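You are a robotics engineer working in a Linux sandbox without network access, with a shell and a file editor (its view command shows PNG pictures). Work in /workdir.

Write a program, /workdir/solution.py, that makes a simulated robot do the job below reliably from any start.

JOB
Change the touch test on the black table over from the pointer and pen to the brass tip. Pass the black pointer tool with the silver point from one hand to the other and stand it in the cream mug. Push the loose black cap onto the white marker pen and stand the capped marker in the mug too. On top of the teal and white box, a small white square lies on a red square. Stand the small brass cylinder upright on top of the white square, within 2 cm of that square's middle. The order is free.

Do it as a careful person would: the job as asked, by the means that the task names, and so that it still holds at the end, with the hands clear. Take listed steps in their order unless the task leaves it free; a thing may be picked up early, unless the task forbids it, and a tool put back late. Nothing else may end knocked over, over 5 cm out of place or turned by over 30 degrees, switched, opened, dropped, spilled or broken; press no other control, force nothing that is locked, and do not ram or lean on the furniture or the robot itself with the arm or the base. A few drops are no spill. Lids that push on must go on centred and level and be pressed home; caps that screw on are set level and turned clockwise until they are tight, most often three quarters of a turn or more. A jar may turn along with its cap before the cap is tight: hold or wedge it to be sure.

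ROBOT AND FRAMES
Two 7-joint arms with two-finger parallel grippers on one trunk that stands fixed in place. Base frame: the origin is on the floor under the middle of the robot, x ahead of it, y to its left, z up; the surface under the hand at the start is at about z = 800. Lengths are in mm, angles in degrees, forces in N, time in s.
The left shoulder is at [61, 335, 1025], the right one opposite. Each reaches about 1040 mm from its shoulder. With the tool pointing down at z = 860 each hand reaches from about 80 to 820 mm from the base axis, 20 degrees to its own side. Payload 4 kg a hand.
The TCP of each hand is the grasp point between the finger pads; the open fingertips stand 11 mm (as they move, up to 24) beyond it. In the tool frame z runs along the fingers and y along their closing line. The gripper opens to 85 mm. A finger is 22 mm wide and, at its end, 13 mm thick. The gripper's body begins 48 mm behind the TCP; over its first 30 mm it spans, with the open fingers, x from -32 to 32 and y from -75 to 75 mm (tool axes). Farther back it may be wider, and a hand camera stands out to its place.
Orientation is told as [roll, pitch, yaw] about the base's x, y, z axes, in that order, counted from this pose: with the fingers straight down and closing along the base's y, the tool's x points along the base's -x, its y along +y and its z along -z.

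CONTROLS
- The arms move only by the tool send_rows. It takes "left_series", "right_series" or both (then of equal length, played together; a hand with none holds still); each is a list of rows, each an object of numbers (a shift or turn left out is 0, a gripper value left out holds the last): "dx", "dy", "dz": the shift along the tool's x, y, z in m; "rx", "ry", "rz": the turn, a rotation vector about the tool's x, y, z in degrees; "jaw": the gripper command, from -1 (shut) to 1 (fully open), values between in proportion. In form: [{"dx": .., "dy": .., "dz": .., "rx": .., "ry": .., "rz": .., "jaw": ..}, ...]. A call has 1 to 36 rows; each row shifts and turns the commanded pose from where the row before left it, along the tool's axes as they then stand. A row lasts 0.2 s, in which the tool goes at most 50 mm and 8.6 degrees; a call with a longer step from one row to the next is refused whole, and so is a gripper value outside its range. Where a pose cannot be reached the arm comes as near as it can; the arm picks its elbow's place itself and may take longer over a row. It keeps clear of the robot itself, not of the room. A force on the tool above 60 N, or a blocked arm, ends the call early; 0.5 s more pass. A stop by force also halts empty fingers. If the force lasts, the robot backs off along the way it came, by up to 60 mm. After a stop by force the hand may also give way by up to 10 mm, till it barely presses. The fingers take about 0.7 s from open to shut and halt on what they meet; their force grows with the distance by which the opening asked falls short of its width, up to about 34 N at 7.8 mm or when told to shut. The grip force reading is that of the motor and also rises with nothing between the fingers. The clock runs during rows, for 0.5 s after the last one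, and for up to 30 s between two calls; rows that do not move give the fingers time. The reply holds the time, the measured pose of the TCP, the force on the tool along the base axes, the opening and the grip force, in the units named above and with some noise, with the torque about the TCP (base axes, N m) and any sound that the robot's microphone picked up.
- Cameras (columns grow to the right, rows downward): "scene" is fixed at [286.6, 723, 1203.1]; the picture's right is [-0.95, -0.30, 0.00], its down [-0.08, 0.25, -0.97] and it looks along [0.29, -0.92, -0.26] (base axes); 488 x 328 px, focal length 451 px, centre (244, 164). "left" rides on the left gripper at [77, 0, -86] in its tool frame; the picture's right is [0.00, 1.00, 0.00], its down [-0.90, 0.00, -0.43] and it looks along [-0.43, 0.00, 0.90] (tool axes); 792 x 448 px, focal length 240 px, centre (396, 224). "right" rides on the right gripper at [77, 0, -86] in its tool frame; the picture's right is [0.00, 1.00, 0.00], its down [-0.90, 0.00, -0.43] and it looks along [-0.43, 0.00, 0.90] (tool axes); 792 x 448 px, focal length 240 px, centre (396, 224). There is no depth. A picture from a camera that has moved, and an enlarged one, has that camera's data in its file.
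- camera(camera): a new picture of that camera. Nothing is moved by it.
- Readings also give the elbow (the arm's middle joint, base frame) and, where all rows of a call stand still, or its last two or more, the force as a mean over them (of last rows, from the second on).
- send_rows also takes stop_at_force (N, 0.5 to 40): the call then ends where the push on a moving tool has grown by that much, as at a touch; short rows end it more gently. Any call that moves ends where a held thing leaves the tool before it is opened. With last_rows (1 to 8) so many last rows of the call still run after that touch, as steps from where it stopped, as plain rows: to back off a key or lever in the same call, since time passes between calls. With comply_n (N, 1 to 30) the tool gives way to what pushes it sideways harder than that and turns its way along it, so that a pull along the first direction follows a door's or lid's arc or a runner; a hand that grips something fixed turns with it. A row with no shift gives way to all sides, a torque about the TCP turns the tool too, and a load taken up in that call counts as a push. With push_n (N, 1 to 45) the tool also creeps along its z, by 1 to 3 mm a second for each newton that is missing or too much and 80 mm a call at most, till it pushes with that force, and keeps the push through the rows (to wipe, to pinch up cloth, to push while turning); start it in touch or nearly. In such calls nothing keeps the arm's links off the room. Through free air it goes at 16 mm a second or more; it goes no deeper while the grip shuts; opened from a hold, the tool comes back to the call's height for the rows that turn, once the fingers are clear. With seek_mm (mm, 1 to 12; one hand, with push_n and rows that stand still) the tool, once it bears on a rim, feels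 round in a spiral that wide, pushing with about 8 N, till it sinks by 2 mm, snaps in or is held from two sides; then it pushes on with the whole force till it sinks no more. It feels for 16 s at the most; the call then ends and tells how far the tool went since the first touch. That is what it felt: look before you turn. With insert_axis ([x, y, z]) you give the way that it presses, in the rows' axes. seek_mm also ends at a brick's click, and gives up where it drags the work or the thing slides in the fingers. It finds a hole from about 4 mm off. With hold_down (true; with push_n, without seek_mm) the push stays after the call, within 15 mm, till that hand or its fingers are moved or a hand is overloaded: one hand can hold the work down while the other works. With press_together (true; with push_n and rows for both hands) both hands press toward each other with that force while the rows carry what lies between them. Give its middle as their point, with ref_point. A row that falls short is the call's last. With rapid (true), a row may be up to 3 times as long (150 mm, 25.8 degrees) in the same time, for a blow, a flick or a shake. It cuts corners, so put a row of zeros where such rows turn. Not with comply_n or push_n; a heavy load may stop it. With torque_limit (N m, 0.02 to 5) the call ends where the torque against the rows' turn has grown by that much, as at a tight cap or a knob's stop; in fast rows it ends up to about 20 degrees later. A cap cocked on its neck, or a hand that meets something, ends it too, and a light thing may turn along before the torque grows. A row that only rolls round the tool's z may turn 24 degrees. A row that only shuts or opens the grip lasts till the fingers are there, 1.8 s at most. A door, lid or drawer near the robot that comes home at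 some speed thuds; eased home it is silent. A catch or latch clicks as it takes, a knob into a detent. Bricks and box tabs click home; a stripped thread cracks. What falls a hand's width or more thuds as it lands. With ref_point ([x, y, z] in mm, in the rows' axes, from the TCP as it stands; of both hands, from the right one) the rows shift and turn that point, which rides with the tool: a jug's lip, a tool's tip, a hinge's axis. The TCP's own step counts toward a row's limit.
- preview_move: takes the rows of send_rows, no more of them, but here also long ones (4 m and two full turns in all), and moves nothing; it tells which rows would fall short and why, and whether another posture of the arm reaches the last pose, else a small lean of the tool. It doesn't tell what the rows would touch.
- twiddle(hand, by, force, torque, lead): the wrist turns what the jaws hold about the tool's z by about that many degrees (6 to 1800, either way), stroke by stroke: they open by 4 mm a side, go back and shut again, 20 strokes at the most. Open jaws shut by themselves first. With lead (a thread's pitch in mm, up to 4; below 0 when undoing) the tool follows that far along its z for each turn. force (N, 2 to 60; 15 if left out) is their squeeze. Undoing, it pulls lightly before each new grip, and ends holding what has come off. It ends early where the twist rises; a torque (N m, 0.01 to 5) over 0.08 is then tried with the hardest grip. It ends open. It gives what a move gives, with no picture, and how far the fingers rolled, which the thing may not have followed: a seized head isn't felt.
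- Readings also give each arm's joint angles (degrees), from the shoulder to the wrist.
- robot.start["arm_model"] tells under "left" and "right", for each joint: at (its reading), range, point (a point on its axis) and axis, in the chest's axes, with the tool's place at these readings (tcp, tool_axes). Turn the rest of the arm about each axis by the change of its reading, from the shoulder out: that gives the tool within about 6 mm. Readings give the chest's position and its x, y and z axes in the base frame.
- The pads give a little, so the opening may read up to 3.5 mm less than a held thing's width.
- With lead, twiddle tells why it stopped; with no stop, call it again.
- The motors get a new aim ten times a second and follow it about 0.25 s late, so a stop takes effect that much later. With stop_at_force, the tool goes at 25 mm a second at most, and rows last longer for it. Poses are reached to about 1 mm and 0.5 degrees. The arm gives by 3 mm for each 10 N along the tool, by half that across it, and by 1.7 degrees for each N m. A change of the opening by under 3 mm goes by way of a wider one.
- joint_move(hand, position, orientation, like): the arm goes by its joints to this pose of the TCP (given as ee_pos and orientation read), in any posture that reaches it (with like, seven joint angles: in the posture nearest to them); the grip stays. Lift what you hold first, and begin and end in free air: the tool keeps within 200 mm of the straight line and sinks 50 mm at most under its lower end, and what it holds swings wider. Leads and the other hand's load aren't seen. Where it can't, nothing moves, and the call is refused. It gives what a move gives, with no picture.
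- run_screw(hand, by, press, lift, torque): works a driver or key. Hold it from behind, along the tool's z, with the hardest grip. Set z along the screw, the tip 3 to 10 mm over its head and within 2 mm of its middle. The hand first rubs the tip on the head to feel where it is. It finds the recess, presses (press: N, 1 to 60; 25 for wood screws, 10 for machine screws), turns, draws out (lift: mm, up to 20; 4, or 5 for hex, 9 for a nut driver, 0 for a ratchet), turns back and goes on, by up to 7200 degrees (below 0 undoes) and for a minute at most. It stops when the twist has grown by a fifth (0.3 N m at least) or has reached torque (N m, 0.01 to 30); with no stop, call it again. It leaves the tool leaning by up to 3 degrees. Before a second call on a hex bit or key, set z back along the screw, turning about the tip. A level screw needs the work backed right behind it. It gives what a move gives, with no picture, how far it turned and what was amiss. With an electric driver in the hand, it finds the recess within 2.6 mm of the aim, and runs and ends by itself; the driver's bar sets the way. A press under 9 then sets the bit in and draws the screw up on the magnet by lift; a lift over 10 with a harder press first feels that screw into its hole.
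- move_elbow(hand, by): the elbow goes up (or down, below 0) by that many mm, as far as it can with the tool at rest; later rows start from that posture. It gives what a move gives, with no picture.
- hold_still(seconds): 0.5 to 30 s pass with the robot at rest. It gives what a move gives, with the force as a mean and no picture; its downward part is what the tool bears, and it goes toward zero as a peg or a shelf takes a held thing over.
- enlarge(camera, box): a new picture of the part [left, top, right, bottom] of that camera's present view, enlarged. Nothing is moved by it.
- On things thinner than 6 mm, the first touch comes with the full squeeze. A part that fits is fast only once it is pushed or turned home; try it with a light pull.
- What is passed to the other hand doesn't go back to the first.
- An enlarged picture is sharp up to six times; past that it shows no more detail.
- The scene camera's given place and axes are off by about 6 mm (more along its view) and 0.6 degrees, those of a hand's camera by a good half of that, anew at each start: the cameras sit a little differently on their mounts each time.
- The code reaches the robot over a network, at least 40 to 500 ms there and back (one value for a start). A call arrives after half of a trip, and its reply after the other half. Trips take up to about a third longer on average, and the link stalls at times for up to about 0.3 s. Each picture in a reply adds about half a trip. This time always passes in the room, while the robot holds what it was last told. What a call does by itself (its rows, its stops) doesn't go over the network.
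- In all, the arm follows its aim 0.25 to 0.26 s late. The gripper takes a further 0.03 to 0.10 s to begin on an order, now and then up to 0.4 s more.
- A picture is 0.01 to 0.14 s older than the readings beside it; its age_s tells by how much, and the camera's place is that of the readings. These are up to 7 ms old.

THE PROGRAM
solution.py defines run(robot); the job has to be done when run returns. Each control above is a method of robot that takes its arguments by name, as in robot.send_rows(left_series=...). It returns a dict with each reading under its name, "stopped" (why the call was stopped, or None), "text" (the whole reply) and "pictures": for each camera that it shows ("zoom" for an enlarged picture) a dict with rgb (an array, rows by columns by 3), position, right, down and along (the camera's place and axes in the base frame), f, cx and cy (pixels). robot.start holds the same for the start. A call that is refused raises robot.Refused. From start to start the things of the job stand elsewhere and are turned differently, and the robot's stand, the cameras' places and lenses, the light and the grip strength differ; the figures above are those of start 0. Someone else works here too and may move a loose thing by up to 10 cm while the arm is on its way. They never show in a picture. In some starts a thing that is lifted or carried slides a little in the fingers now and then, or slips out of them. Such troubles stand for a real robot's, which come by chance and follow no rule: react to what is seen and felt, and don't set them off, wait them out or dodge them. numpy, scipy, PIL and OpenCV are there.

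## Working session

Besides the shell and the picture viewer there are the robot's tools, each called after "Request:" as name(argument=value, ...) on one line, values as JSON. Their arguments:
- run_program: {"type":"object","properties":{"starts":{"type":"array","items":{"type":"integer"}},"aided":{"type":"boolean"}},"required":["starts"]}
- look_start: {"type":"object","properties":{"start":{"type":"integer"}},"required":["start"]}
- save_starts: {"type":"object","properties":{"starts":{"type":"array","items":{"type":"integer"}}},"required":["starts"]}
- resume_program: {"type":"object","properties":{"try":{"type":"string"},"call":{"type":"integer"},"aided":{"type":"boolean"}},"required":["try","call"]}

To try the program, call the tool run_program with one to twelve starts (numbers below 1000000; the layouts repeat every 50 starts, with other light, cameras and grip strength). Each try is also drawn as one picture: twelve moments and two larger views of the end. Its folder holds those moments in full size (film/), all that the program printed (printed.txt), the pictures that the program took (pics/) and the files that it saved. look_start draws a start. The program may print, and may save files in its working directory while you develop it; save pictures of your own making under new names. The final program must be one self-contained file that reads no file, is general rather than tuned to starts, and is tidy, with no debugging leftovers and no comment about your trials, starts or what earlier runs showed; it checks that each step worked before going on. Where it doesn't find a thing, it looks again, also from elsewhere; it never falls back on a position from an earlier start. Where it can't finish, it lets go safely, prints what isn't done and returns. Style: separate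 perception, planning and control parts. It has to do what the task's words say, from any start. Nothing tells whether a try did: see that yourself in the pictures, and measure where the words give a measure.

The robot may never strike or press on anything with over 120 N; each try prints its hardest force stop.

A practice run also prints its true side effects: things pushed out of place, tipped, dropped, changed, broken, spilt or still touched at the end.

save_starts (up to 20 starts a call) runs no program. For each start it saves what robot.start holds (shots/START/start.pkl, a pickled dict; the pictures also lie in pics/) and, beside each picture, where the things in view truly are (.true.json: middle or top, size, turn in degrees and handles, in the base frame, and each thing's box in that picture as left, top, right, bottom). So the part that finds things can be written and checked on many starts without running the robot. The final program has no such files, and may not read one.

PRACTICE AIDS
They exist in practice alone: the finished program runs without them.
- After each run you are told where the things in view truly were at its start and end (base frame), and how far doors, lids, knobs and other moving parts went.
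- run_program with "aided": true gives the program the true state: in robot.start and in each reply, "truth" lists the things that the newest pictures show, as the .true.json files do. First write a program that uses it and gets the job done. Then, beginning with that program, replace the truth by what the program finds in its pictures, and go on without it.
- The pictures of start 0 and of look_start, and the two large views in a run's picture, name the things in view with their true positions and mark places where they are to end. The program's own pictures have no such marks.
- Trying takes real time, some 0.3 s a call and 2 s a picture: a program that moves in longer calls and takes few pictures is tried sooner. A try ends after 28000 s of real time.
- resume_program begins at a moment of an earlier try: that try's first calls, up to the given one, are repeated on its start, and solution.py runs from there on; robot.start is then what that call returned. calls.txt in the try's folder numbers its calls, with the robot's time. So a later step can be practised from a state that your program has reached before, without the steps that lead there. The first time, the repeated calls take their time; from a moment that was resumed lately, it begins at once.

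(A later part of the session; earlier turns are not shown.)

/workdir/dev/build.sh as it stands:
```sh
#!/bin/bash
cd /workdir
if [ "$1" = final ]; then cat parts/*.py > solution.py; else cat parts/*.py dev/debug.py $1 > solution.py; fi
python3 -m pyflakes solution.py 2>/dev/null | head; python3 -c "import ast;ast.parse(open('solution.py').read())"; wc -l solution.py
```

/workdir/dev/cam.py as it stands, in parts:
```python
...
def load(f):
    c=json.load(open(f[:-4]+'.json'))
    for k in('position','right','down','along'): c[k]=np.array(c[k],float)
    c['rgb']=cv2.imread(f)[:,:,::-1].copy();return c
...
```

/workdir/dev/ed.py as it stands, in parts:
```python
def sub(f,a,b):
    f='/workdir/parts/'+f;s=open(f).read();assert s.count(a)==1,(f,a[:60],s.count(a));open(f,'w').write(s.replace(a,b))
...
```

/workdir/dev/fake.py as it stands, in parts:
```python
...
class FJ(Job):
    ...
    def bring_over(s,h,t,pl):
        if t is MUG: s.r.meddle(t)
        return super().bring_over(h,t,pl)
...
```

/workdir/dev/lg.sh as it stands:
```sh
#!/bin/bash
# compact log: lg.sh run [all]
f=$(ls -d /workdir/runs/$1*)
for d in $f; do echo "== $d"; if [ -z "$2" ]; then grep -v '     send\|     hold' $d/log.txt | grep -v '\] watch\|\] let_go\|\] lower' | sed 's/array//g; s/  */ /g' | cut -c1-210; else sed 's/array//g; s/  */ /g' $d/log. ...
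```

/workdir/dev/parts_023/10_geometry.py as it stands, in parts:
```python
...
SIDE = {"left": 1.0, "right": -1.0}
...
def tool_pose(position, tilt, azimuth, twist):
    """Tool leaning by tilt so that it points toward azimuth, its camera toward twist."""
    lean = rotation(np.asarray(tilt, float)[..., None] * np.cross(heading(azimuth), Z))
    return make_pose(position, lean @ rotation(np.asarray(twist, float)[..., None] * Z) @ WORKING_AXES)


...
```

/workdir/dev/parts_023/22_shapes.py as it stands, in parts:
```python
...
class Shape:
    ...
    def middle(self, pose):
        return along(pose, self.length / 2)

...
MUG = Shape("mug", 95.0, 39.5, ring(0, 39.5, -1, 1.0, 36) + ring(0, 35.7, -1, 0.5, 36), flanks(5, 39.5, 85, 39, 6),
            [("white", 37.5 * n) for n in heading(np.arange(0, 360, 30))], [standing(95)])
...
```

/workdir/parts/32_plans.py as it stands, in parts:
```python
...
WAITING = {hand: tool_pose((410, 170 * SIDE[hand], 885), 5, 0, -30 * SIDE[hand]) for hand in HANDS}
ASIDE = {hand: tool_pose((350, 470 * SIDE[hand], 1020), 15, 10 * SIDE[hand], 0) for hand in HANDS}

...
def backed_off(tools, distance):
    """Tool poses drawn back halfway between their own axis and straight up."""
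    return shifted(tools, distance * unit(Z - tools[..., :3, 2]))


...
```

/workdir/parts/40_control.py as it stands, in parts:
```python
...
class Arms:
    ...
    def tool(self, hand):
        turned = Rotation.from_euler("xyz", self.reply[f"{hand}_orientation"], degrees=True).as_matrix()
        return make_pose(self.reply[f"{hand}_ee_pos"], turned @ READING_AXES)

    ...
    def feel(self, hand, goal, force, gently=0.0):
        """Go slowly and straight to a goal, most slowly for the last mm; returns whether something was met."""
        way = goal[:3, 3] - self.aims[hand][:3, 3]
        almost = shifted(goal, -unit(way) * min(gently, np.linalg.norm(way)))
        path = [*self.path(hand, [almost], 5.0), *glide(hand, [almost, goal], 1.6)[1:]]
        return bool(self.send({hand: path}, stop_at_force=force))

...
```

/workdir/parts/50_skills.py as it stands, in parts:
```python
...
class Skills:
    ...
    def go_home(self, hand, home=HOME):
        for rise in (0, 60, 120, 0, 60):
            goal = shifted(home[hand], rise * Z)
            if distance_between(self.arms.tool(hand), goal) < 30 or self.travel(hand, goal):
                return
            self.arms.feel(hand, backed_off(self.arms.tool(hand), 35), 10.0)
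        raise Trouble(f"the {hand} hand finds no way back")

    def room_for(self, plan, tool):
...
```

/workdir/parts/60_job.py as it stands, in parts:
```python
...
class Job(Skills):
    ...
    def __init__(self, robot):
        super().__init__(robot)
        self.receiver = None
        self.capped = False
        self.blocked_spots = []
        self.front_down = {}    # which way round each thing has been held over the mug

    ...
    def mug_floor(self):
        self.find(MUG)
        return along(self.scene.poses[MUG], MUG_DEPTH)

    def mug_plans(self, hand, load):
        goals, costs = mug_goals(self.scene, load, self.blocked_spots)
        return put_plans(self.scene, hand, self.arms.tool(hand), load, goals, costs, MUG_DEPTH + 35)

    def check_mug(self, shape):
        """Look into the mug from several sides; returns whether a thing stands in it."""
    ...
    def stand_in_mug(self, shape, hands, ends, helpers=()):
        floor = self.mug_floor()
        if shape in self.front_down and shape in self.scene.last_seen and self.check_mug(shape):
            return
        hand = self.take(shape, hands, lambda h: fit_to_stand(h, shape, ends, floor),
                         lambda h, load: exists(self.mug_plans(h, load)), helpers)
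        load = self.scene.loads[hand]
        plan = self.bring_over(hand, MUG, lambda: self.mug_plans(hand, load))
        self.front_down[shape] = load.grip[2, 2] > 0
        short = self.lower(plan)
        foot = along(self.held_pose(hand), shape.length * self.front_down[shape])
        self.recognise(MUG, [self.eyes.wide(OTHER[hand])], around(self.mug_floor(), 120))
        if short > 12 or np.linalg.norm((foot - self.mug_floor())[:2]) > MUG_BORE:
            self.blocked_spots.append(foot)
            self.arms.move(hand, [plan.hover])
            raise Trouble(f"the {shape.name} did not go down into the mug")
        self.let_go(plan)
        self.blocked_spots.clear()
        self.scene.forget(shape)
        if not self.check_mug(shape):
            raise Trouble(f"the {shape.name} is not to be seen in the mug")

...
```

View /workdir/start0/pics/000_right.png

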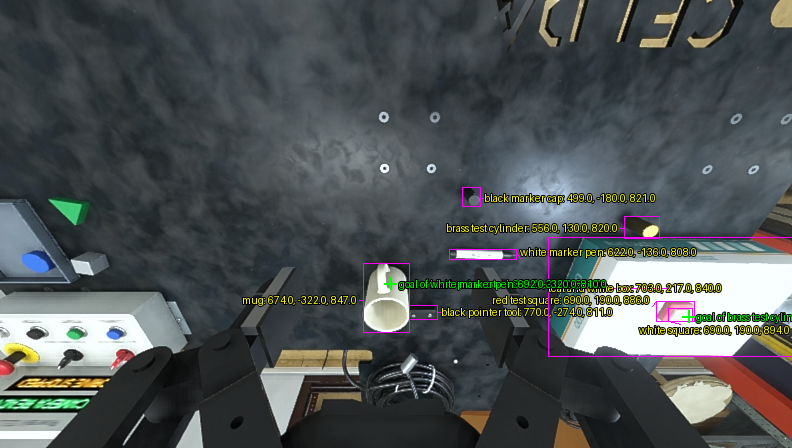

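```bash
cd /workdir/dev; cat > e1.py <<'E'
from ed import *
sub('32_plans.py','tool_pose((350, 470 * SIDE[hand], 1020), 15, 10 * SIDE[hand], 0)','tool_pose((380, 465 * SIDE[hand], 1045), 5, 10 * SIDE[hand], 0)')
sub('50_skills.py','''                return
            self.arms.feel(hand, backed_off(self.arms.tool(hand), 35), 10.0)
''','''                return
            if self.arms.tool(hand)[2, 3] < ASIDE[hand][2, 3]:
                self.arms.feel(hand, backed_off(self.arms.tool(hand), 35), 10.0)
''')
sub('60_job.py','''        floor = self.mug_floor()
        if shape in self.front_down and shape in self.scene.last_seen and self.check_mug(shape):
            return
''','''        floor, astray = self.mug_floor(), self.scene.last_seen.get(shape)
        if astray is not None and shape in self.front_down and np.linalg.norm(shape.middle(astray) - floor) < 220:
            if self.check_mug(shape):
                return
''')
sub('60_job.py','''        plan = self.bring_over(hand, MUG, lambda: self.mug_plans(hand, load))
        self.front_down[shape] = load.grip[2, 2] > 0
''','''        self.front_down[shape] = load.grip[2, 2] > 0
        plan = self.bring_over(hand, MUG, lambda: self.mug_plans(hand, load))
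''')
sub('60_job.py','# which way round each thing has been held over the mug','# which way round each thing has been carried to the mug')
E
python3 e1.py; (timeout 550 python3 fake.py 0 0 3 30 31 32 33 34 35 36 37 38 39 > o1.txt 2>&1 &) ; timeout 550 python3 fake.py .1 .15 16 40 41 42 43 44 45 46 47 48 49 > o2.txt 2>&1; cat o1.txt o2.txt | cut -c1-330
```

```text
3 ok 70 29s gap -2 left21  
30 ok 70 23s gap 0 left22  
31 ok 69 23s gap -2 left21  
32 ok 69 26s gap -1 arm left16  
33 ok 68 26s gap -2 left20  
34 ok 78 29s gap 1 left22  
35 ok 73 37s gap -6 left9  
36 ok 72 25s gap -1 left35  
37 ok 70 24s gap -2 left21  
38 ok 72 25s gap -2 left35  
39 ok 70 28s gap -2 left21  
16 ok 66 25s gap 1 right21  
40 ok 70 27s gap -1 left22 ['move mug [696.   8.]'] 
41 ok 78 39s gap -8 left68 ['move pointe [801.  -0.]', 'drop brass  [721. 314.] box gap -1'] 
42 ok 75 35s gap -0 left38 ['move brass  [771. -58.]'] 
43 ok 86 33s gap -3 left10 ['move pointe [919. 101.]', 'drop pointe [878.  65.] table gap 2', 'drop cap [ 472. -143.] table gap 131'] 
44 ok 72 26s gap -3 left22 ['move mug [ 728. -172.]'] 
45 ok 92 32s gap -21 left38 ['drop brass  [632. -95.] table gap 39', 'move pointe [728. -36.]', 'drop pointe [682. -75.] table gap 9'] 
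46 ok 77 25s gap 1 right22 ['move mug [ 602. -257.]', 'drop marker [619. -44.] table gap 102'] 
47 ok 101 38s gap 2 right23 ['drop pointe [621. -35.] table gap 28', 'drop cap [429. 160.] table gap 98'] 
48 ok 85 35s gap -1 left36 ['drop pointe [840. -91.] table gap 55', 'drop pointe [607. -24.] table gap 0'] 
49 ok 98 23s gap 5 right51 ['move mug [ 729. -177.]', 'drop pointe [500. -52.] table gap 34', 'drop pointe [ 649. -244.] table gap 18'] 
```

```bash
cd /workdir; dev/build.sh; cd dev; V=1 timeout 200 python3 fake.py .1 .15 45 2>&1 | sed 's/array//g; s/  */ /g' | grep -n -B14 -A8 '^ 38 ' | cut -c1-170
```

```text
2343 solution.py
71-watch right
72- 32 right 8 [ 665. -115. 1031.] [r tilt 18 az -40 tw 0 s 0.4] 85 
73- rec mug True (([ 718., -139., 848.]), 0, -1)
74-pick pointer
75-go_home left
76-watch right
77- 33 right 5 [555. -54. 945.] [r tilt 5 az -20 tw 0 s 0.0] 85 
78- rec pointer True (([682., -75., 811.]), 63, 0)
79-go_home right
80- 34 right 12 [ 380. -465. 1045.] [r tilt 5 az -10 tw 0 s 0.4] 85 
81- 35 left 24 [ 625. -124. 893.] [l tilt 41 az 6 tw -162 s 0.9] 85 
82- rec pointer True (([682., -75., 811.]), 63, 0)
83- 36 left 3 [ 633. -123. 870.] [l tilt 41 az 6 tw -162 s 0.9] 85 
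84- 37 left 12 [ 649. -121. 827.] [l tilt 41 az 6 tw -162 s 0.9] 85 
85: 38 left 2 [ 649. -121. 827.] [l tilt 41 az 6 tw -162 s 0.9] 24 
86- 39 left 5 [ 635. -123. 875.] [l tilt 41 az 6 tw -162 s 0.9] 24 
87-bring_over left mug
88- 40 left 26 [ 714. -137. 1051.] [l tilt 46 az -30 tw -30 s 0.1] 24 
89-watch right
90- 41 right 19 [ 627. -305. 1070.] [r tilt 67 az 60 tw -60 s 0.1] 85 
91- rec mug True (([ 718., -139., 848.]), 0, -1)
92- 42 left 2 [ 714. -137. 1051.] [l tilt 46 az -30 tw -30 s 0.1] 24 
93- 43 left 36 [ 714. -137. 929.] [l tilt 46 az -30 tw -30 s 0.0] 24 force changed
```

Request:
run_program(starts=[25,27,28,29])

```text
start 25: the program ran to its end; ended at 277 s after 176 calls; force stops 0; side effects: none; picture: runs/026_start25/film.png
truly, at the start (base frame, mm): black pointer tool middle [708.0, -72.0, 811.0], turned -48.0 degrees; mug middle [620.0, -242.0, 847.0], turned 90.0 degrees; white marker pen middle [572.0, -86.0, 808.0], turned -2.0 degrees; brass test cylinder middle [793.0, 70.0, 820.0], turned -33.0 degrees; white square middle [640.0, 240.0, 894.0], turned 0.0 degrees; red test square middle [640.0, 240.0, 886.0], turned 0.0 degrees; teal and white box middle [653.0, 267.0, 840.0], turned -1.0 degrees; black marker cap middle [449.0, -130.0, 821.0], turned 0.0 degrees; lamp head middle [648.0, 335.0, 1375.0], turned to 0.0 degrees (shut -25.0, open 25.0); camera lead middle [828.0, 239.0, 1028.0]; lower lamp arm middle [598.0, 563.0, 1084.0], turned to 0.0 degrees (shut -20.0, open 20.0); lamp swivel foot middle [658.0, 478.0, 890.0], turned to 0.0 degrees (shut -60.0, open 60.0)
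truly, at the end (base frame, mm): black pointer tool middle [629.0, -246.0, 865.0], turned -118.0 degrees; mug middle [620.0, -242.0, 847.0], turned 90.0 degrees; white marker pen middle [606.0, -269.0, 871.0], turned 16.0 degrees; brass test cylinder middle [638.0, 239.0, 917.0], turned -33.0 degrees; white square middle [640.0, 240.0, 894.0], turned 0.0 degrees; black marker cap middle [605.0, -269.0, 928.0], turned -21.0 degrees; red test square middle [640.0, 240.0, 886.0], turned 0.0 degrees; teal and white box middle [653.0, 267.0, 840.0], turned -1.0 degrees; lamp swivel foot middle [658.0, 478.0, 890.0], turned to 0.0 degrees (shut -60.0, open 60.0); lower lamp arm middle [598.0, 563.0, 1084.0], turned to 0.0 degrees (shut -20.0, open 20.0); camera lead middle [828.0, 239.0, 1028.0]; upper lamp arm middle [593.0, 569.0, 1245.0], turned to 0.0 degrees (shut -25.0, open 25.0)
truly, parts that move: lamp head turns from -25 (shut) to 25 (open) degrees: 0 at the start, 0 to 0 on the way, 0 at the end; lower lamp arm turns from -20 (shut) to 20 (open) degrees: 0 at the start, 0 to 0 on the way, 0 at the end; lamp swivel foot turns from -60 (shut) to 60 (open) degrees: 0 at the start, 0 to 0 on the way, 0 at the end; upper lamp arm turns from -25 (shut) to 25 (open) degrees: 0 at the start, 0 to 0 on the way, 0 at the end
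Done.
placed 3 calls 176 cpu 72

start 27: the program ran to its end; ended at 307 s after 185 calls; force stops 0; side effects: none; picture: runs/026_start27/film.png
truly, at the start (base frame, mm): black pointer tool middle [826.0, 69.0, 811.0], turned -114.0 degrees; mug middle [675.0, -118.0, 847.0], turned 122.0 degrees; white marker pen middle [572.0, -86.0, 808.0], turned -2.0 degrees; brass test cylinder middle [775.0, -122.0, 820.0], turned 143.0 degrees; white square middle [640.0, 240.0, 894.0], turned 0.0 degrees; black marker cap middle [449.0, -130.0, 821.0], turned 0.0 degrees; lamp head middle [648.0, 335.0, 1375.0], turned to 0.0 degrees (shut -25.0, open 25.0); red test square middle [640.0, 240.0, 886.0], turned 0.0 degrees
truly, at the end (base frame, mm): black pointer tool middle [670.0, -124.0, 865.0], turned -24.0 degrees; mug middle [675.0, -118.0, 847.0], turned 122.0 degrees; white marker pen middle [696.0, -115.0, 871.0], turned 41.0 degrees; brass test cylinder middle [638.0, 241.0, 917.0], turned 171.0 degrees; white square middle [640.0, 240.0, 894.0], turned 0.0 degrees; red test square middle [640.0, 240.0, 886.0], turned 0.0 degrees; teal and white box middle [653.0, 267.0, 840.0], turned -1.0 degrees; lamp swivel foot middle [658.0, 478.0, 890.0], turned to 0.0 degrees (shut -60.0, open 60.0); black marker cap middle [694.0, -101.0, 926.0], turned 6.0 degrees; lower lamp arm middle [598.0, 563.0, 1084.0], turned to 0.0 degrees (shut -20.0, open 20.0); camera lead middle [828.0, 239.0, 1028.0]; upper lamp arm middle [593.0, 569.0, 1245.0], turned to 0.0 degrees (shut -25.0, open 25.0)
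truly, parts that move: lamp head turns from -25 (shut) to 25 (open) degrees: 0 at the start, 0 to 0 on the way, 0 at the end; lamp swivel foot turns from -60 (shut) to 60 (open) degrees: 0 at the start, 0 to 0 on the way, 0 at the end; lower lamp arm turns from -20 (shut) to 20 (open) degrees: 0 at the start, 0 to 0 on the way, 0 at the end; upper lamp arm turns from -25 (shut) to 25 (open) degrees: 0 at the start, 0 to 0 on the way, 0 at the end
Done.
placed 3 calls 185 cpu 84

start 28: the program ran to its end; ended at 371 s after 237 calls; force stops 0; side effects: brass pin tipped; picture: runs/026_start28/film.png
truly, at the start (base frame, mm): black pointer tool middle [902.0, -16.0, 811.0], turned -170.0 degrees; mug middle [789.0, -231.0, 847.0], turned -172.0 degrees; white marker pen middle [622.0, -86.0, 808.0], turned -2.0 degrees; brass test cylinder middle [517.0, -19.0, 820.0], turned 96.0 degrees; white square middle [690.0, 240.0, 894.0], turned 0.0 degrees; black marker cap middle [499.0, -130.0, 821.0], turned 0.0 degrees; red test square middle [690.0, 240.0, 886.0], turned 0.0 degrees; lamp head middle [698.0, 335.0, 1375.0], turned to 0.0 degrees (shut -25.0, open 25.0); teal and white box middle [703.0, 267.0, 840.0], turned -1.0 degrees
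truly, at the end (base frame, mm): black pointer tool middle [809.0, -229.0, 858.0], turned -37.0 degrees; mug middle [789.0, -231.0, 847.0], turned -172.0 degrees; white marker pen middle [796.0, -249.0, 871.0], turned 41.0 degrees; brass test cylinder middle [691.0, 239.0, 917.0], turned 29.0 degrees; white square middle [690.0, 240.0, 894.0], turned 0.0 degrees; red test square middle [690.0, 240.0, 886.0], turned 0.0 degrees; teal and white box middle [703.0, 267.0, 840.0], turned -1.0 degrees; lamp swivel foot middle [708.0, 478.0, 890.0], turned to 0.0 degrees (shut -60.0, open 60.0); black marker cap middle [795.0, -249.0, 928.0], turned -12.0 degrees; lower lamp arm middle [648.0, 563.0, 1084.0], turned to 0.0 degrees (shut -20.0, open 20.0); camera lead middle [878.0, 239.0, 1028.0]; upper lamp arm middle [643.0, 569.0, 1245.0], turned to 0.0 degrees (shut -25.0, open 25.0)
truly, parts that move: lamp head turns from -25 (shut) to 25 (open) degrees: 0 at the start, 0 to 0 on the way, 0 at the end; lamp swivel foot turns from -60 (shut) to 60 (open) degrees: 0 at the start, 0 to 0 on the way, 0 at the end; lower lamp arm turns from -20 (shut) to 20 (open) degrees: 0 at the start, 0 to 0 on the way, 0 at the end; upper lamp arm turns from -25 (shut) to 25 (open) degrees: 0 at the start, 0 to 0 on the way, 0 at the end
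Trouble: the pointer is no longer where it was
Trouble: the left hand did not get through: stopped in row 10 (left hand): the held thing left the tool; the commanded pose is now the measured one
Trouble: the right hand did not get through: stopped in row 7 (right hand): the held thing left the tool; the commanded pose is now the measured one
Done.
placed 3 calls 237 cpu 82

start 29: the program ran to its end; ended at 374 s after 235 calls; force stops 0; side effects: brass pin tipped; picture: runs/026_start29/film.png
truly, at the start (base frame, mm): black pointer tool middle [627.0, -57.0, 811.0], turned 82.0 degrees; mug middle [747.0, -227.0, 847.0], turned -6.0 degrees; white marker pen middle [572.0, -136.0, 808.0], turned -2.0 degrees; brass test cylinder middle [516.0, -176.0, 820.0], turned -26.0 degrees; white square middle [640.0, 190.0, 894.0], turned 0.0 degrees; red test square middle [640.0, 190.0, 886.0], turned 0.0 degrees; teal and white box middle [653.0, 217.0, 840.0], turned -1.0 degrees; lamp head middle [648.0, 285.0, 1375.0], turned to 0.0 degrees (shut -25.0, open 25.0); black marker cap middle [449.0, -180.0, 821.0], turned 0.0 degrees; camera lead middle [828.0, 189.0, 1028.0]; lower lamp arm middle [598.0, 513.0, 1084.0], turned to 0.0 degrees (shut -20.0, open 20.0); lamp swivel foot middle [658.0, 428.0, 890.0], turned to 0.0 degrees (shut -60.0, open 60.0)
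truly, at the end (base frame, mm): black pointer tool middle [717.0, -218.0, 864.0], turned -80.0 degrees; mug middle [747.0, -227.0, 847.0], turned -6.0 degrees; white marker pen middle [742.0, -215.0, 871.0], turned -162.0 degrees; brass test cylinder middle [640.0, 190.0, 917.0], turned 81.0 degrees; white square middle [641.0, 190.0, 894.0], turned 0.0 degrees; red test square middle [640.0, 190.0, 886.0], turned 0.0 degrees; teal and white box middle [653.0, 217.0, 840.0], turned -1.0 degrees; black marker cap middle [741.0, -215.0, 928.0], turned 8.0 degrees; camera lead middle [828.0, 189.0, 1028.0]
truly, parts that move: lamp head turns from -25 (shut) to 25 (open) degrees: 0 at the start, 0 to 0 on the way, 0 at the end; lower lamp arm turns from -20 (shut) to 20 (open) degrees: 0 at the start, 0 to 0 on the way, 0 at the end; lamp swivel foot turns from -60 (shut) to 60 (open) degrees: 0 at the start, 0 to 0 on the way, 0 at the end; upper lamp arm turns from -25 (shut) to 25 (open) degrees: 0 at the start, 0 to 0 on the way, 0 at the end
Trouble: the left hand did not get through: stopped in row 10 (left hand): the held thing left the tool; the commanded pose is now the measured one
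Trouble: the marker slipped out of the fingers
Trouble: the fingers did not close properly on the marker
Done.
placed 3 calls 235 cpu 85
```

```bash
cd /workdir; dev/lg.sh 026_start28 | grep -n -i -A3 'brass' | cut -c1-200 | head -60
```

```text
7:[9 10s c17] recognise brass cylinder True 0.62 (([517. , -19.2, 820. ]), 0, -1) None
8-[9 10s c28] recognise cap True 0.52 (([ 499.2, -130.2, 821. ]), 0, -1) None
9-[9 10s c28] stow_pointer 
10-[9 10s c28] pick pointer
--
53:[160 259s c69] set_brass 
54:[160 259s c69] pick brass cylinder
55-[162 266s c70] plan 0.3 l[512. -16. 835.] tilt 30 az -30 tw -30 52.0 o[ 7.5 0. -1.3] ax-30.0
56:[166 268s c71] recognise brass cylinder True 0.74 (([517.2, -19.5, 820. ]), 0, -1) None
57-[172 279s c71] bring_over left white square
58-[172 279s c71] plan 1.4 l[684. 241. 932.] tilt 30 az -30 tw -30 41.0 
59-[174 282s c71] TROUBLE in approach the left hand did not get through: stopped in row 10 (left hand): the held thing left the tool; the commanded pose is now the measured one
60:[176 284s c71] set_brass 
61:[180 286s c72] recognise brass cylinder True 0.52 (([539.6, 43.6, 812.5]), 91, 0) None
62:[180 286s c72] pick brass cylinder
63-[182 290s c73] plan 1.3 r[540. 26. 828.] tilt 40 az 91 tw -89 52.0 o[11.5 0. 10. ] ax-50.0
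64:[186 295s c74] recognise brass cylinder True 0.54 (([539.3, 43.6, 812.5]), 92, 0) None
65-[191 305s c74] bring_over right white square
66-[191 305s c74] plan 1.3 r[678. 229. 935.] tilt 50 az 40 tw 40 41.0 
67-[193 307s c74] TROUBLE in approach the right hand did not get through: stopped in row 7 (right hand): the held thing left the tool; the commanded pose is now the measured one
68:[195 310s c74] set_brass 
69:[201 317s c76] recognise brass cylinder True 0.48 (([538.1, -30.8, 812.5]), 97, 0) None
70:[201 317s c76] pick brass cylinder
71-[203 321s c76] plan 1.2 r[540. -48. 828.] tilt 40 az 97 tw -83 52.0 o[11.5 0. 10. ] ax-50.0
72:[207 326s c77] recognise brass cylinder True 0.57 (([538.9, -31.1, 812.5]), 96, 0) None
73-[213 336s c77] bring_over right white square
74-[213 336s c78] plan 1.4 r[678. 229. 935.] tilt 50 az 40 tw 40 41.0 
75:[221 348s c79] held brass cylinder right 2 0.58 o[11.5 0. 10. ] ax-50.0 -> o[11. -0.7 8.5] ax-50.0 | mid [687.7 237.7 950.3] tilt 179.2 None
76-[223 348s c80] recognise white square True 0.32 (([689.5, 238.2, 897. ]), 0, 1) None
77-[223 348s c80] plan 0.4 r[680. 229. 934.] tilt 50 az 41 tw 40 41.0 
78-[229 360s c80] check_square 
79:[235 367s c82] recognise brass cylinder True 0.69 (([689.8, 239.5, 917. ]), 0, -1) None
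80-[235 367s c82] recognise white square True 0.55 (([689.2, 239.8, 897. ]), 0, 1) None
81:[237 371s c82] END ['brass cylinder', 'capped marker', 'pointer']
```

```bash
cd /workdir; dev/lg.sh 026_start29 | cut -c1-190 | head -90; cat parts/22_shapes.py
```

```text
== /workdir/runs/026_start29
[4 10s c2] join 0 r[ 400. -200. 1040.] tilt 0 az -56 tw 90 w 85.2 0.0 F [0.3, -0.3, 0.4] q [14, 9, -8, 98, 2, 73, 67] de 10 
[10 16s c8] recognise box True 0.73 (([653.2, 216.8, 880. ]), 0, 1) None
[10 16s c9] recognise white square True 0.59 (([639.8, 190.2, 897. ]), 0, 1) None
[10 16s c9] recognise mug True 0.64 (([ 729. , -225.2, 847.5]), 0, -1) None
[11 16s c12] recognise marker True 0.44 (([ 572.2, -136.3, 808.5]), 89, 0) None
[11 16s c16] recognise pointer True 0.55 (([627., -57., 811.]), 81, 0) None
[11 16s c18] recognise brass cylinder True 0.68 (([ 516. , -175.8, 820. ]), 0, -1) None
[11 16s c31] recognise cap True 0.5 (([ 450.8, -180. , 821. ]), 0, -1) None
[11 16s c31] stow_pointer 
[11 16s c31] pick pointer
[13 48s c32] plan 1.0 r[626. -63. 828.] tilt 10 az 69 tw 69 56.0 o[-55.1 -0. 7.5] ax80.0
[17 52s c33] recognise pointer True 0.67 (([627. , -57.3, 811. ]), 82, 0) None
[22 61s c33] take_over_pointer right
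[31 73s c36] held pointer right 2 0.48 o[-54.2 -0. 7.7] ax80.0 -> o[-55. -0. 12.1] ax83.6 | mid [416.3 -32.7 962.9] tilt 166.7 None
[36 82s c36] hand_on right
[38 86s c36] bring_over left mug
[38 86s c36] plan 2.3 l[ 707. -208. 919.] tilt 57 az -57 tw -62 40.0 
[40 89s c37] TROUBLE in approach the left hand did not get through: stopped in row 10 (left hand): the held thing left the tool; the commanded pose is now the measured one
[42 92s c37] stow_pointer 
[42 92s c37] pick pointer
[48 101s c39] recognise pointer True 0.49 (([462.8, 66.2, 811. ]), -75, 0) None
[50 104s c39] plan 1.5 l[450. 121. 828.] tilt 30 az -87 tw 93 56.0 o[10.4 0. 13.7] ax-60.0
[54 109s c40] recognise pointer True 0.43 (([463.3, 65.4, 811. ]), -77, 0) None
[55 109s c42] recognise cap False 0.15 (([ 450.8, -180. , 821. ]), 0, -1) None
[61 122s c43] bring_over left mug
[61 122s c43] plan 2.5 l[ 707. -204. 924.] tilt 60 az -30 tw -30 40.0 
[69 134s c45] held pointer left 2 0.41 o[10.4 0. 13.7] ax-60.0 -> o[ 8.9 -0.3 15.2] ax-60.0 | mid [ 720.3 -212.1 988.9] tilt 179.1 None
[71 134s c46] recognise mug True 0.63 (([ 728.5, -225.2, 847.5]), 0, -1) None
[71 134s c46] plan 1.0 l[ 704. -222. 926.] tilt 60 az -31 tw -29 40.0 
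[76 146s c47] recognise mug True 0.51 (([ 728.2, -225.5, 847.5]), 0, -1) None
[78 149s c47] check_mug pointer
[88 160s c48] recognise mug True 0.5 (([ 729. , -225.5, 847.5]), 0, -1) None
[88 160s c55] in mug pointer 0.24 [ 711.3 -217.9 864.2] tilt 165.4 None
[88 160s c55] stow_marker 
[88 160s c56] pick cap
[90 172s c56] plan 0.8 l[ 445. -174. 840.] tilt 45 az -45 tw -45 44.0 o[ 7.1 -0. 4.9] ax-45.0
[94 176s c60] recognise cap True 0.55 (([ 449.1, -179.3, 821. ]), 0, -1) None
[100 188s c60] pick marker
[102 192s c61] plan 1.2 r[ 572. -143. 826.] tilt 0 az 48 tw 77 48.0 o[-58. -0. 17.5] ax90.0
[106 196s c62] recognise marker True 0.5 (([ 572. , -135.5, 808.5]), 89, 0) None
[115 209s c62] TROUBLE in pick the marker slipped out of the fingers
[115 209s c62] stow_marker 
[115 209s c62] pick marker
[118 211s c64] recognise marker True 0.47 (([ 557.3, -134.4, 808.5]), 76, 0) None
[118 211s c64] plan 0.7 r[ 556. -141. 826.] tilt 0 az 35 tw 64 48.0 o[-58. -0. 17.5] ax90.0
[122 215s c65] recognise marker True 0.52 (([ 557.3, -133.7, 808.5]), 77, 0) None
[122 215s c66] recognise brass cylinder True 0.74 (([ 507. , -122.5, 820. ]), 0, -1) None
[128 225s c66] TROUBLE in pick the fingers did not close properly on the marker
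[128 225s c66] stow_marker 
[128 225s c66] pick marker
[128 225s c66] plan 1.1 r[ 562. -136. 840.] tilt 1 az 29 tw 65 44.0 o[-58. -0. 17.5] ax90.0
[132 227s c67] recognise marker True 0.49 (([ 547.8, -127.4, 808.5]), 65, 0) None
[133 227s c68] recognise brass cylinder True 0.52 (([ 507. , -118. , 812.5]), -27, 0) None
[133 227s c68] plan 2.2 r[ 533. -159. 826.] tilt 0 az 48 tw 77 48.0 o[-30. -0. 17.5] ax90.0
[137 231s c70] recognise marker True 0.56 (([ 547.8, -127.7, 808.5]), 65, 0) None
[142 240s c70] put_cap_on right
[147 249s c71] press_cap right
[147 249s c71] aim_cap right
[152 251s c72] held cap left 2 0.50 o[ 7.1 -0. 4.9] ax-45.0 -> o[ 8.1 -0.5 3.3] ax-48.3 | mid [470.9 132.6 957.6] tilt 111.8 None
[154 251s c72] held marker right 2 0.42 o[-31. -0. 17.5] ax90.0 -> o[-31.5 0.8 18.4] ax90.0 | mid [441. 80.9 909.8] tilt 65.6 None
[170 278s c73] hand_on right
[172 281s c73] bring_over left mug
[172 281s c73] plan 2.1 l[ 748. -207. 945.] tilt 45 az -42 tw -32 34.0 
[182 297s c76] held capped marker left 2 0.47 o[-97.8 -0.5 97.8] ax131.7 -> o[-99.1 1.1 97.4] ax131.2 | mid [ 741.3 -217.6 992.3] tilt 8.8 None
[184 297s c76] recognise mug True 0.48 (([ 728.5, -225.5, 847.5]), 0, -1) None
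[184 297s c76] plan 1.1 l[ 743. -209. 947.] tilt 47 az -38 tw -34 34.0 
[190 311s c77] recognise mug True 0.39 (([ 728.8, -225.5, 847.5]), 0, -1) None
[192 314s c77] check_mug capped marker
[202 325s c78] recognise mug True 0.4 (([ 729.2, -225.8, 847.5]), 0, -1) None
[202 325s c80] in mug capped marker 0.24 [ 746.4 -209.6 872. ] tilt 5.2 None
[202 325s c80] set_brass 
[202 325s c80] pick brass cylinder
[202 325s c80] plan 1.5 r[ 492. -108. 828.] tilt 40 az -39 tw 141 56.0 o[11.5 0. 10. ] ax-50.0
[206 332s c81] recognise brass cylinder True 0.58 (([ 508.5, -118. , 812.5]), -26, 0) None
[212 342s c81] bring_over right white square
[212 342s c81] plan 1.4 r[632. 177. 935.] tilt 50 az 60 tw 60 41.0 
[220 353s c83] held brass cylinder right 2 0.60 o[11.5 0. 10. ] ax-50.0 -> o[12.6 0.7 10.2] ax-50.8 | mid [639. 191.1 950.6] tilt 178.9 None
[222 353s c84] recognise white square True 0.48 (([640. , 190.2, 897. ]), 0, 1) None
[222 353s c84] plan 0.4 r[632. 177. 934.] tilt 51 az 59 tw 60 41.0 
[227 363s c84] check_square 
[233 369s c85] recognise brass cylinder True 0.73 (([640.5, 190.5, 917. ]), 0, -1) None
[233 369s c85] recognise white square True 0.57 (([640.2, 190.5, 897. ]), 0, 1) None
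[235 374s c86] END ['brass cylinder', 'capped marker', 'pointer']
# --- what the things look like ---------------------------------------------------------

def ring(z, radius, facing, weight=1.0, count=16):
    """Outline samples (point, tangent, two face normals, weight) of a rim about the z axis."""
    radial = heading(np.arange(count) * 360.0 / count)
    return [(radius * n + z * Z, np.cross(Z, n), n, facing * Z, weight) for n in radial]


def face_ring(z, radius, facing, weight=1.0, count=16):
    """Outline samples of a circle that lies in an end face and shows only from that end."""
    return [(point, tangent, face, face, weight) for point, tangent, _, face, _ in ring(z, radius, facing, count=count)]


def edge(start, end, normals, count, weight=1.0):
    """Outline samples of the straight edge between two faces."""
    start, end = np.array(start, float), np.array(end, float)
    return [(start + (end - start) * (k + 0.5) / count, unit(end - start), *normals, weight) for k in range(count)]


def lid(half_x, half_y, count):
    """Outline samples of a rectangular top face at z = 0."""
    corners = [(half_x, half_y, 0), (-half_x, half_y, 0), (-half_x, -half_y, 0), (half_x, -half_y, 0)]
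    return [s for a, b in zip(corners, corners[1:] + corners[:1]) for s in edge(a, b, (Z, Z), count)]


def slab(half, top, bottom, weight):
    """Outline samples of a square slab, whose far edges show only from well above."""
    samples = []
    for out in heading(np.arange(0, 360, 90)):
        across = np.cross(Z, out)
        start, end = half * (out - across), half * (out + across)
        samples += edge(start + top * Z, end + top * Z, (out + Z, out + Z), 6, weight)
        samples += edge(start + bottom * Z, end + bottom * Z, (out, out), 6, weight)
        samples += edge(end + top * Z, end + bottom * Z, (out, across), 2, weight * (top - bottom) / half)
    return samples


def flanks(z0, r0, z1, r1, count, weight=1.0):
    """Samples (z, radius, slope, side, weight) of the two flanks of a cylinder or cone."""
    return [(z0 + (z1 - z0) * t, r0 + (r1 - r0) * t, (r1 - r0) / (z1 - z0), side, weight)
            for t in (np.arange(count) + 0.5) / count for side in (-1, 1)]


def on_axis(tint, *distances):
    return [(tint, (0, 0, z)) for z in distances]


def pointer_body():
    """Edges of the pointer's chamfered body and of the screws in its face."""
    section = np.array([(11, 8.5, 0), (7.5, 12, 0), (-7.5, 12, 0), (-11, 8.5, 0),
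                        (-11, -8.5, 0), (-7.5, -12, 0), (7.5, -12, 0), (11, -8.5, 0)], float)
    normals = unit(np.cross(np.roll(section, -1, 0) - section, Z))
    samples = [(point, tangent, -Z, -Z, weight) for point, tangent, _, _, weight in lid(7.5, 8.5, 3)]
    for k, corner in enumerate(section):
        following, normal = section[(k + 1) % 8], normals[k]
        samples += edge(corner + 3.5 * Z, corner + 66.5 * Z, (normals[k - 1], normal), 6, 0.7)
        samples += edge(corner + 3.5 * Z, following + 3.5 * Z, (normal - Z, normal), 2, 0.7)
        samples += edge(corner + 66.5 * Z, following + 66.5 * Z, (normal + Z, normal), 2, 0.5)
    face = turn(Y, 90)[:3, :3]
    for z in (14.5, 49.5):
        samples += [(face @ p + (11, 0, z), face @ t, X, X, w) for p, t, _, _, w in ring(0, 3.4, 1, 0.7, 6)]
    return samples


def ramp(value, zero, one):
    return np.clip((value - zero) / (one - zero), 0.0, 1.0)


TINTS = {
    "dark": lambda r, g, b: ramp(g, 190, 130) * ramp((r - b) / (r + b + 40), 0.25, 0.15),
    "white": lambda r, g, b: ramp(np.minimum(g, b + 40), 90, 150),
    "steel": lambda r, g, b: ramp(np.minimum(g, b + 20), 60, 120),
    "brass": lambda r, g, b: np.maximum(ramp((np.minimum(r, 1.2 * g) - b) / (r + b + 30), 0.08, 0.22),
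                                        0.7 * ramp(np.minimum(r, g), 190, 220)),
    "red": lambda r, g, b: ramp(r - np.maximum(g, b), 8, 30),
}


class Shape:
    """A thing's outline and colours in its own frame; z runs from its back end to its front end."""

    def __init__(self, name, length, radius, edges, limbs=(), tints=(), rests=(), solids=None):
        self.name, self.length, self.radius, self.rests = name, length, radius, rests
        self.points, self.tangents, self.normal_a, self.normal_b, self.weights = map(np.array, zip(*edges))
        self.limbs = np.array(limbs, float).reshape(-1, 5)
        self.tints = {name: np.array([p for t, p in tints if t == name], float) for name in sorted({t for t, _ in tints})}
        self.solids = solids or [(0.0, length, radius)]
        self.reversal = make_pose(length * Z) @ turn(X, 180)

    def middle(self, pose):
        return along(pose, self.length / 2)

    def part(self, z0, z1):
        """The same shape with only the outline between two stations."""
        part, kept = copy.copy(self), (z0 <= self.points[:, 2]) & (self.points[:, 2] <= z1)
        for name in ("points", "tangents", "normal_a", "normal_b", "weights"):
            setattr(part, name, getattr(self, name)[kept])
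        part.limbs = self.limbs[(z0 <= self.limbs[:, 0]) & (self.limbs[:, 0] <= z1)]
        return part

    def outline(self, eyes):
        """Points, tangents and weights of the outline as seen from each eye (own frame)."""
        n = len(eyes)
        seen = [eyes @ normal.T > np.sum(normal * self.points, -1) for normal in (self.normal_a, self.normal_b)]
        z, radius, slope, side, weight = self.limbs.T
        cosine = (radius + slope * (eyes[:, 2:] - z)) / (np.hypot(eyes[:, :1], eyes[:, 1:2]) + 1e-6)
        radial = heading(bearing(eyes)[:, None] + side * np.degrees(np.arccos(np.clip(cosine, -1, 1))))
        points = np.concatenate([np.tile(self.points, (n, 1, 1)), radial * radius[:, None] + z[:, None] * Z], 1)
        tangents = np.concatenate([np.tile(self.tangents, (n, 1, 1)), radial * slope[:, None] + Z], 1)
        weights = np.concatenate([(seen[0] | seen[1]) * self.weights, (np.abs(cosine) < 1) * weight], 1)
        return points, tangents, weights


@dataclass
class Rest:
    """A way to rest: the pose over the origin of the support, and how its look repeats with yaw."""
    pose: np.ndarray
    level: float
    period: float


def lying(length, radius, period=360):
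    return Rest(make_pose((-length / 2, 0, radius), turn(Y, 90)[:3, :3] @ turn(Z, 180)[:3, :3]), radius, period)


def standing(length):
    return Rest(make_pose((0, 0, length), WORKING_AXES), length, 0)


def flat(height, period):
    return Rest(make_pose((0, 0, height)), height, period)


MUG_BORE, MUG_DEPTH = 35.5, 87.0
BARREL_END = 100.0
BARREL_EDGES = ring(0, 5.5, -1, 0.5) + ring(12.5, 8.3, 0) + ring(BARREL_END, 8.3, 0)
BARREL_LIMBS = flanks(4, 7.8, 12, 7.8, 2) + flanks(13, 8.5, 99, 8.5, 10)
BARREL_TINTS = on_axis("white", 22, 28, 34, 56, 78, 84, 90) + on_axis("dark", 3, 110)

POINTER = Shape("pointer", 118.0, 12.0, pointer_body() + ring(78.5, 7.5, 0, 0.5, 12),
                flanks(70, 8, 78, 8, 2) + flanks(80, 4, 99.5, 4, 4, 1.5) + flanks(99.5, 4, 118, 0.9, 4, 1.5),
                on_axis("dark", 4, 26, 32, 38, 60) + on_axis("steel", 76, 88, 94, 100, 106),
                [lying(118, 11)], [(0, 70, 12.5), (70, 79, 8), (79, 118, 4)])
MARKER = Shape("marker", 129.0, 8.5, BARREL_EDGES + ring(122, 3, 1, 0.5, 8) + face_ring(BARREL_END, 6.3, 1, 0.5),
               BARREL_LIMBS + flanks(102, 6.3, 115.5, 6.3, 4, 1.5) + flanks(115.5, 6.3, 122, 3, 2, 1.5)
               + flanks(122, 1.7, 129, 0.8, 2), BARREL_TINTS, [lying(129, 8.5)], [(0, 100, 8.5), (100, 129, 6)])
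CAPPED = Shape("capped marker", 142.0, 9.0, BARREL_EDGES + ring(142, 9, 1),
               BARREL_LIMBS + flanks(102, 9.1, 141, 9.1, 7, 1.5), BARREL_TINTS + on_axis("dark", 106, 120, 130, 138),
               [lying(142, 8.8)])
CAP = Shape("cap", 42.0, 9.1, ring(0, 9.0, -1, 1.0, 24) + ring(42, 9.1, 1, 0.7, 24) + face_ring(42, 6.3, 1, 0.7),
            flanks(1, 9.1, 42, 9.1, 12, 1.5), on_axis("dark", 2, 14, 28, 40), [standing(42), lying(42, 9.1, 180)])
BRASS = Shape("brass cylinder", 40.0, 12.5, ring(0, 12.3, -1, 1.0, 24) + ring(40, 12.3, 1, 0.7, 24),
              flanks(1, 12.5, 39, 12.5, 6), on_axis("brass", 1, 8, 16, 24, 32), [standing(40), lying(40, 12.5, 180)])
MUG = Shape("mug", 95.0, 39.5, ring(0, 39.5, -1, 1.0, 36) + ring(0, 35.7, -1, 0.5, 36), flanks(5, 39.5, 85, 39, 6),
            [("white", 37.5 * n) for n in heading(np.arange(0, 360, 30))], [standing(95)])
BOX = Shape("box", 0.0, 200.0, lid(111, 165, 16),
            tints=[("white", (x, y, 0)) for x in (-100, 0, 100) for y in (-150, -75, 75, 150)], rests=[flat(80, 180)])
WHITE_SQUARE = Shape("white square", 0.0, 28.0, slab(12.4, 0, -5, 0.6) + slab(19.8, -5, -17, 1.0),  # on the red one
                     tints=[("red", (x, y, -5)) for x in (-16.5, -8, 8, 16.5) for y in (-16.5, -8, 8, 16.5)
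                            if max(abs(x), abs(y)) > 8], rests=[flat(17, 90)])
```

```bash
cd /workdir; dev/lg.sh 026_start29 all | awk -F'[][ ]' '$2>=100 && $2<=137' | cut -c1-200; ls runs/026_start28/pics | tail -8; ls runs/026_start27/pics | tail -4
```

```text
[100 188s c60] send 5 l[ 434. -163. 887.] tilt 45 az -46 tw -45 w 18.5 43.8 F [-0.2, -0.9, 0.3] q [71, 35, 20, 115, 10, -13, -24] de 51 
[100 188s c60] pick marker
[102 192s c61] send 13 l[410. 170. 886.] tilt 5 az -3 tw -30 w 18.5 43.5 F [-0.1, -0.8, 0.5] q [17, 20, -12, 116, 10, 40, -4] de 25 
[102 192s c61] plan 1.2 r[ 572. -143. 826.] tilt 0 az 48 tw 77 48.0 o[-58. -0. 17.5] ax90.0
[104 196s c61] send 12 r[ 571. -140. 898.] tilt 0 az 148 tw 77 w 48.5 0.1 F [0.2, 0.0, 0.5] q [17, 40, -6, 78, 4, 63, 54] de 15 
[106 196s c62] recognise marker True 0.5 (([ 572. , -135.5, 808.5]), 89, 0) None
[107 198s c62] send 3 r[ 570. -140. 871.] tilt 0 az 148 tw 77 w 48.5 0.1 F [0.9, -0.2, -0.2] q [17, 41, -6, 80, 4, 59, 53] de 18 
[108 199s c62] send 2 r[ 572. -142. 872.] tilt 0 az 148 tw 77 w 48.5 0.1 F [0.0, -0.3, -0.5] q [17, 41, -6, 80, 4, 60, 54] de 18 
[109 202s c62] send 12 5.0 r[ 573. -142. 826.] tilt 0 az 148 tw 77 w 48.5 0.0 F [-0.2, -0.3, -0.5] q [17, 45, -6, 82, 5, 53, 53] de 21 
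[110 203s c62] send 2 r[ 572. -141. 827.] tilt 0 az -58 tw 77 w 48.5 0.0 F [0.0, 0.3, -0.3] q [17, 45, -5, 82, 5, 53, 53] de 20 
[111 205s c62] send 2 r[ 575. -141. 833.] tilt 0 az 32 tw 77 w 16.7 43.8 F [2.5, 0.0, 8.8] q [17, 44, -6, 82, 5, 54, 53] de 18 
[113 207s c62] send 5 r[ 572. -142. 876.] tilt 0 az -13 tw 77 w 0.2 35.2 F [0.3, 0.5, 1.0] q [17, 41, -6, 80, 5, 60, 53] de 18 
[115 209s c62] send 2 r[ 572. -142. 876.] tilt 0 az -40 tw 77 w 9.8 0.0 F [0.2, -0.2, -0.8] q [17, 41, -6, 80, 5, 60, 53] de 18 
[115 209s c62] TROUBLE in pick the marker slipped out of the fingers
[115 209s c62] stow_marker 
[115 209s c62] pick marker
[115 209s c62] watch right
[117 211s c63] send 4 r[ 563. -145. 950.] tilt 5 az -98 tw 60 w 85.4 0.1 F [0.6, 0.4, -0.2] q [22, 37, 0, 72, 5, 74, 36] de 1 
[118 211s c64] recognise marker True 0.47 (([ 557.3, -134.4, 808.5]), 76, 0) None
[118 211s c64] plan 0.7 r[ 556. -141. 826.] tilt 0 az 35 tw 64 48.0 o[-58. -0. 17.5] ax90.0
[120 215s c65] send 3 r[ 556. -141. 897.] tilt 0 az -89 tw 64 w 47.8 0.1 F [-1.1, 0.7, -0.7] q [20, 38, -2, 82, 1, 61, 42] de 8 
[122 215s c65] recognise marker True 0.52 (([ 557.3, -133.7, 808.5]), 77, 0) None
[122 215s c66] recognise brass cylinder True 0.74 (([ 507. , -122.5, 820. ]), 0, -1) None
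[123 217s c66] send 3 r[ 556. -140. 871.] tilt 0 az -52 tw 65 w 47.8 0.1 F [0.1, -0.1, -1.3] q [20, 39, -2, 84, 2, 57, 42] de 8 
[124 220s c66] send 12 5.0 r[ 555. -140. 827.] tilt 0 az -52 tw 65 w 47.8 0.0 F [-0.4, 0.0, -0.3] q [20, 43, -2, 86, 2, 51, 42] de 13 
[125 222s c66] send 2 r[ 561. -138. 840.] tilt 1 az 29 tw 65 w 0.0 33.3 F [2.4, 0.9, 19.3] q [20, 42, -2, 85, 2, 52, 43] de 10 
[127 224s c66] send 2 r[ 562. -138. 840.] tilt 1 az 24 tw 64 w 48.4 0.1 F [-0.3, -0.3, 0.0] q [20, 42, -2, 85, 2, 52, 42] de 10 
[128 225s c66] send 4 r[ 556. -140. 887.] tilt 1 az 5 tw 64 w 48.8 0.0 F [-0.6, -0.5, -0.9] q [20, 38, -2, 83, 2, 59, 42] de 9 
[128 225s c66] TROUBLE in pick the fingers did not close properly on the marker
[128 225s c66] stow_marker 
[128 225s c66] pick marker
[128 225s c66] plan 1.1 r[ 562. -136. 840.] tilt 1 az 29 tw 65 44.0 o[-58. -0. 17.5] ax90.0
[130 227s c66] send 4 r[ 558. -137. 896.] tilt 0 az -25 tw 64 w 44.4 0.2 F [-0.3, -0.4, 0.2] q [20, 38, -2, 81, 2, 61, 42] de 10 
[132 227s c67] recognise marker True 0.49 (([ 547.8, -127.4, 808.5]), 65, 0) None
[133 227s c68] recognise brass cylinder True 0.52 (([ 507. , -118. , 812.5]), -27, 0) None
[133 227s c68] plan 2.2 r[ 533. -159. 826.] tilt 0 az 48 tw 77 48.0 o[-30. -0. 17.5] ax90.0
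[135 231s c68] send 3 r[ 533. -159. 897.] tilt 0 az -32 tw 77 w 48.4 0.0 F [0.1, 0.3, 0.2] q [16, 34, -6, 88, 4, 58, 54] de 15 
[137 231s c70] recognise marker True 0.56 (([ 547.8, -127.7, 808.5]), 65, 0) None
254_zoom.json
254_zoom.png
255_zoom.json
255_zoom.png
267_left.json
267_left.png
268_zoom.json
268_zoom.png
211_left.json
211_left.png
212_zoom.json
212_zoom.png
```

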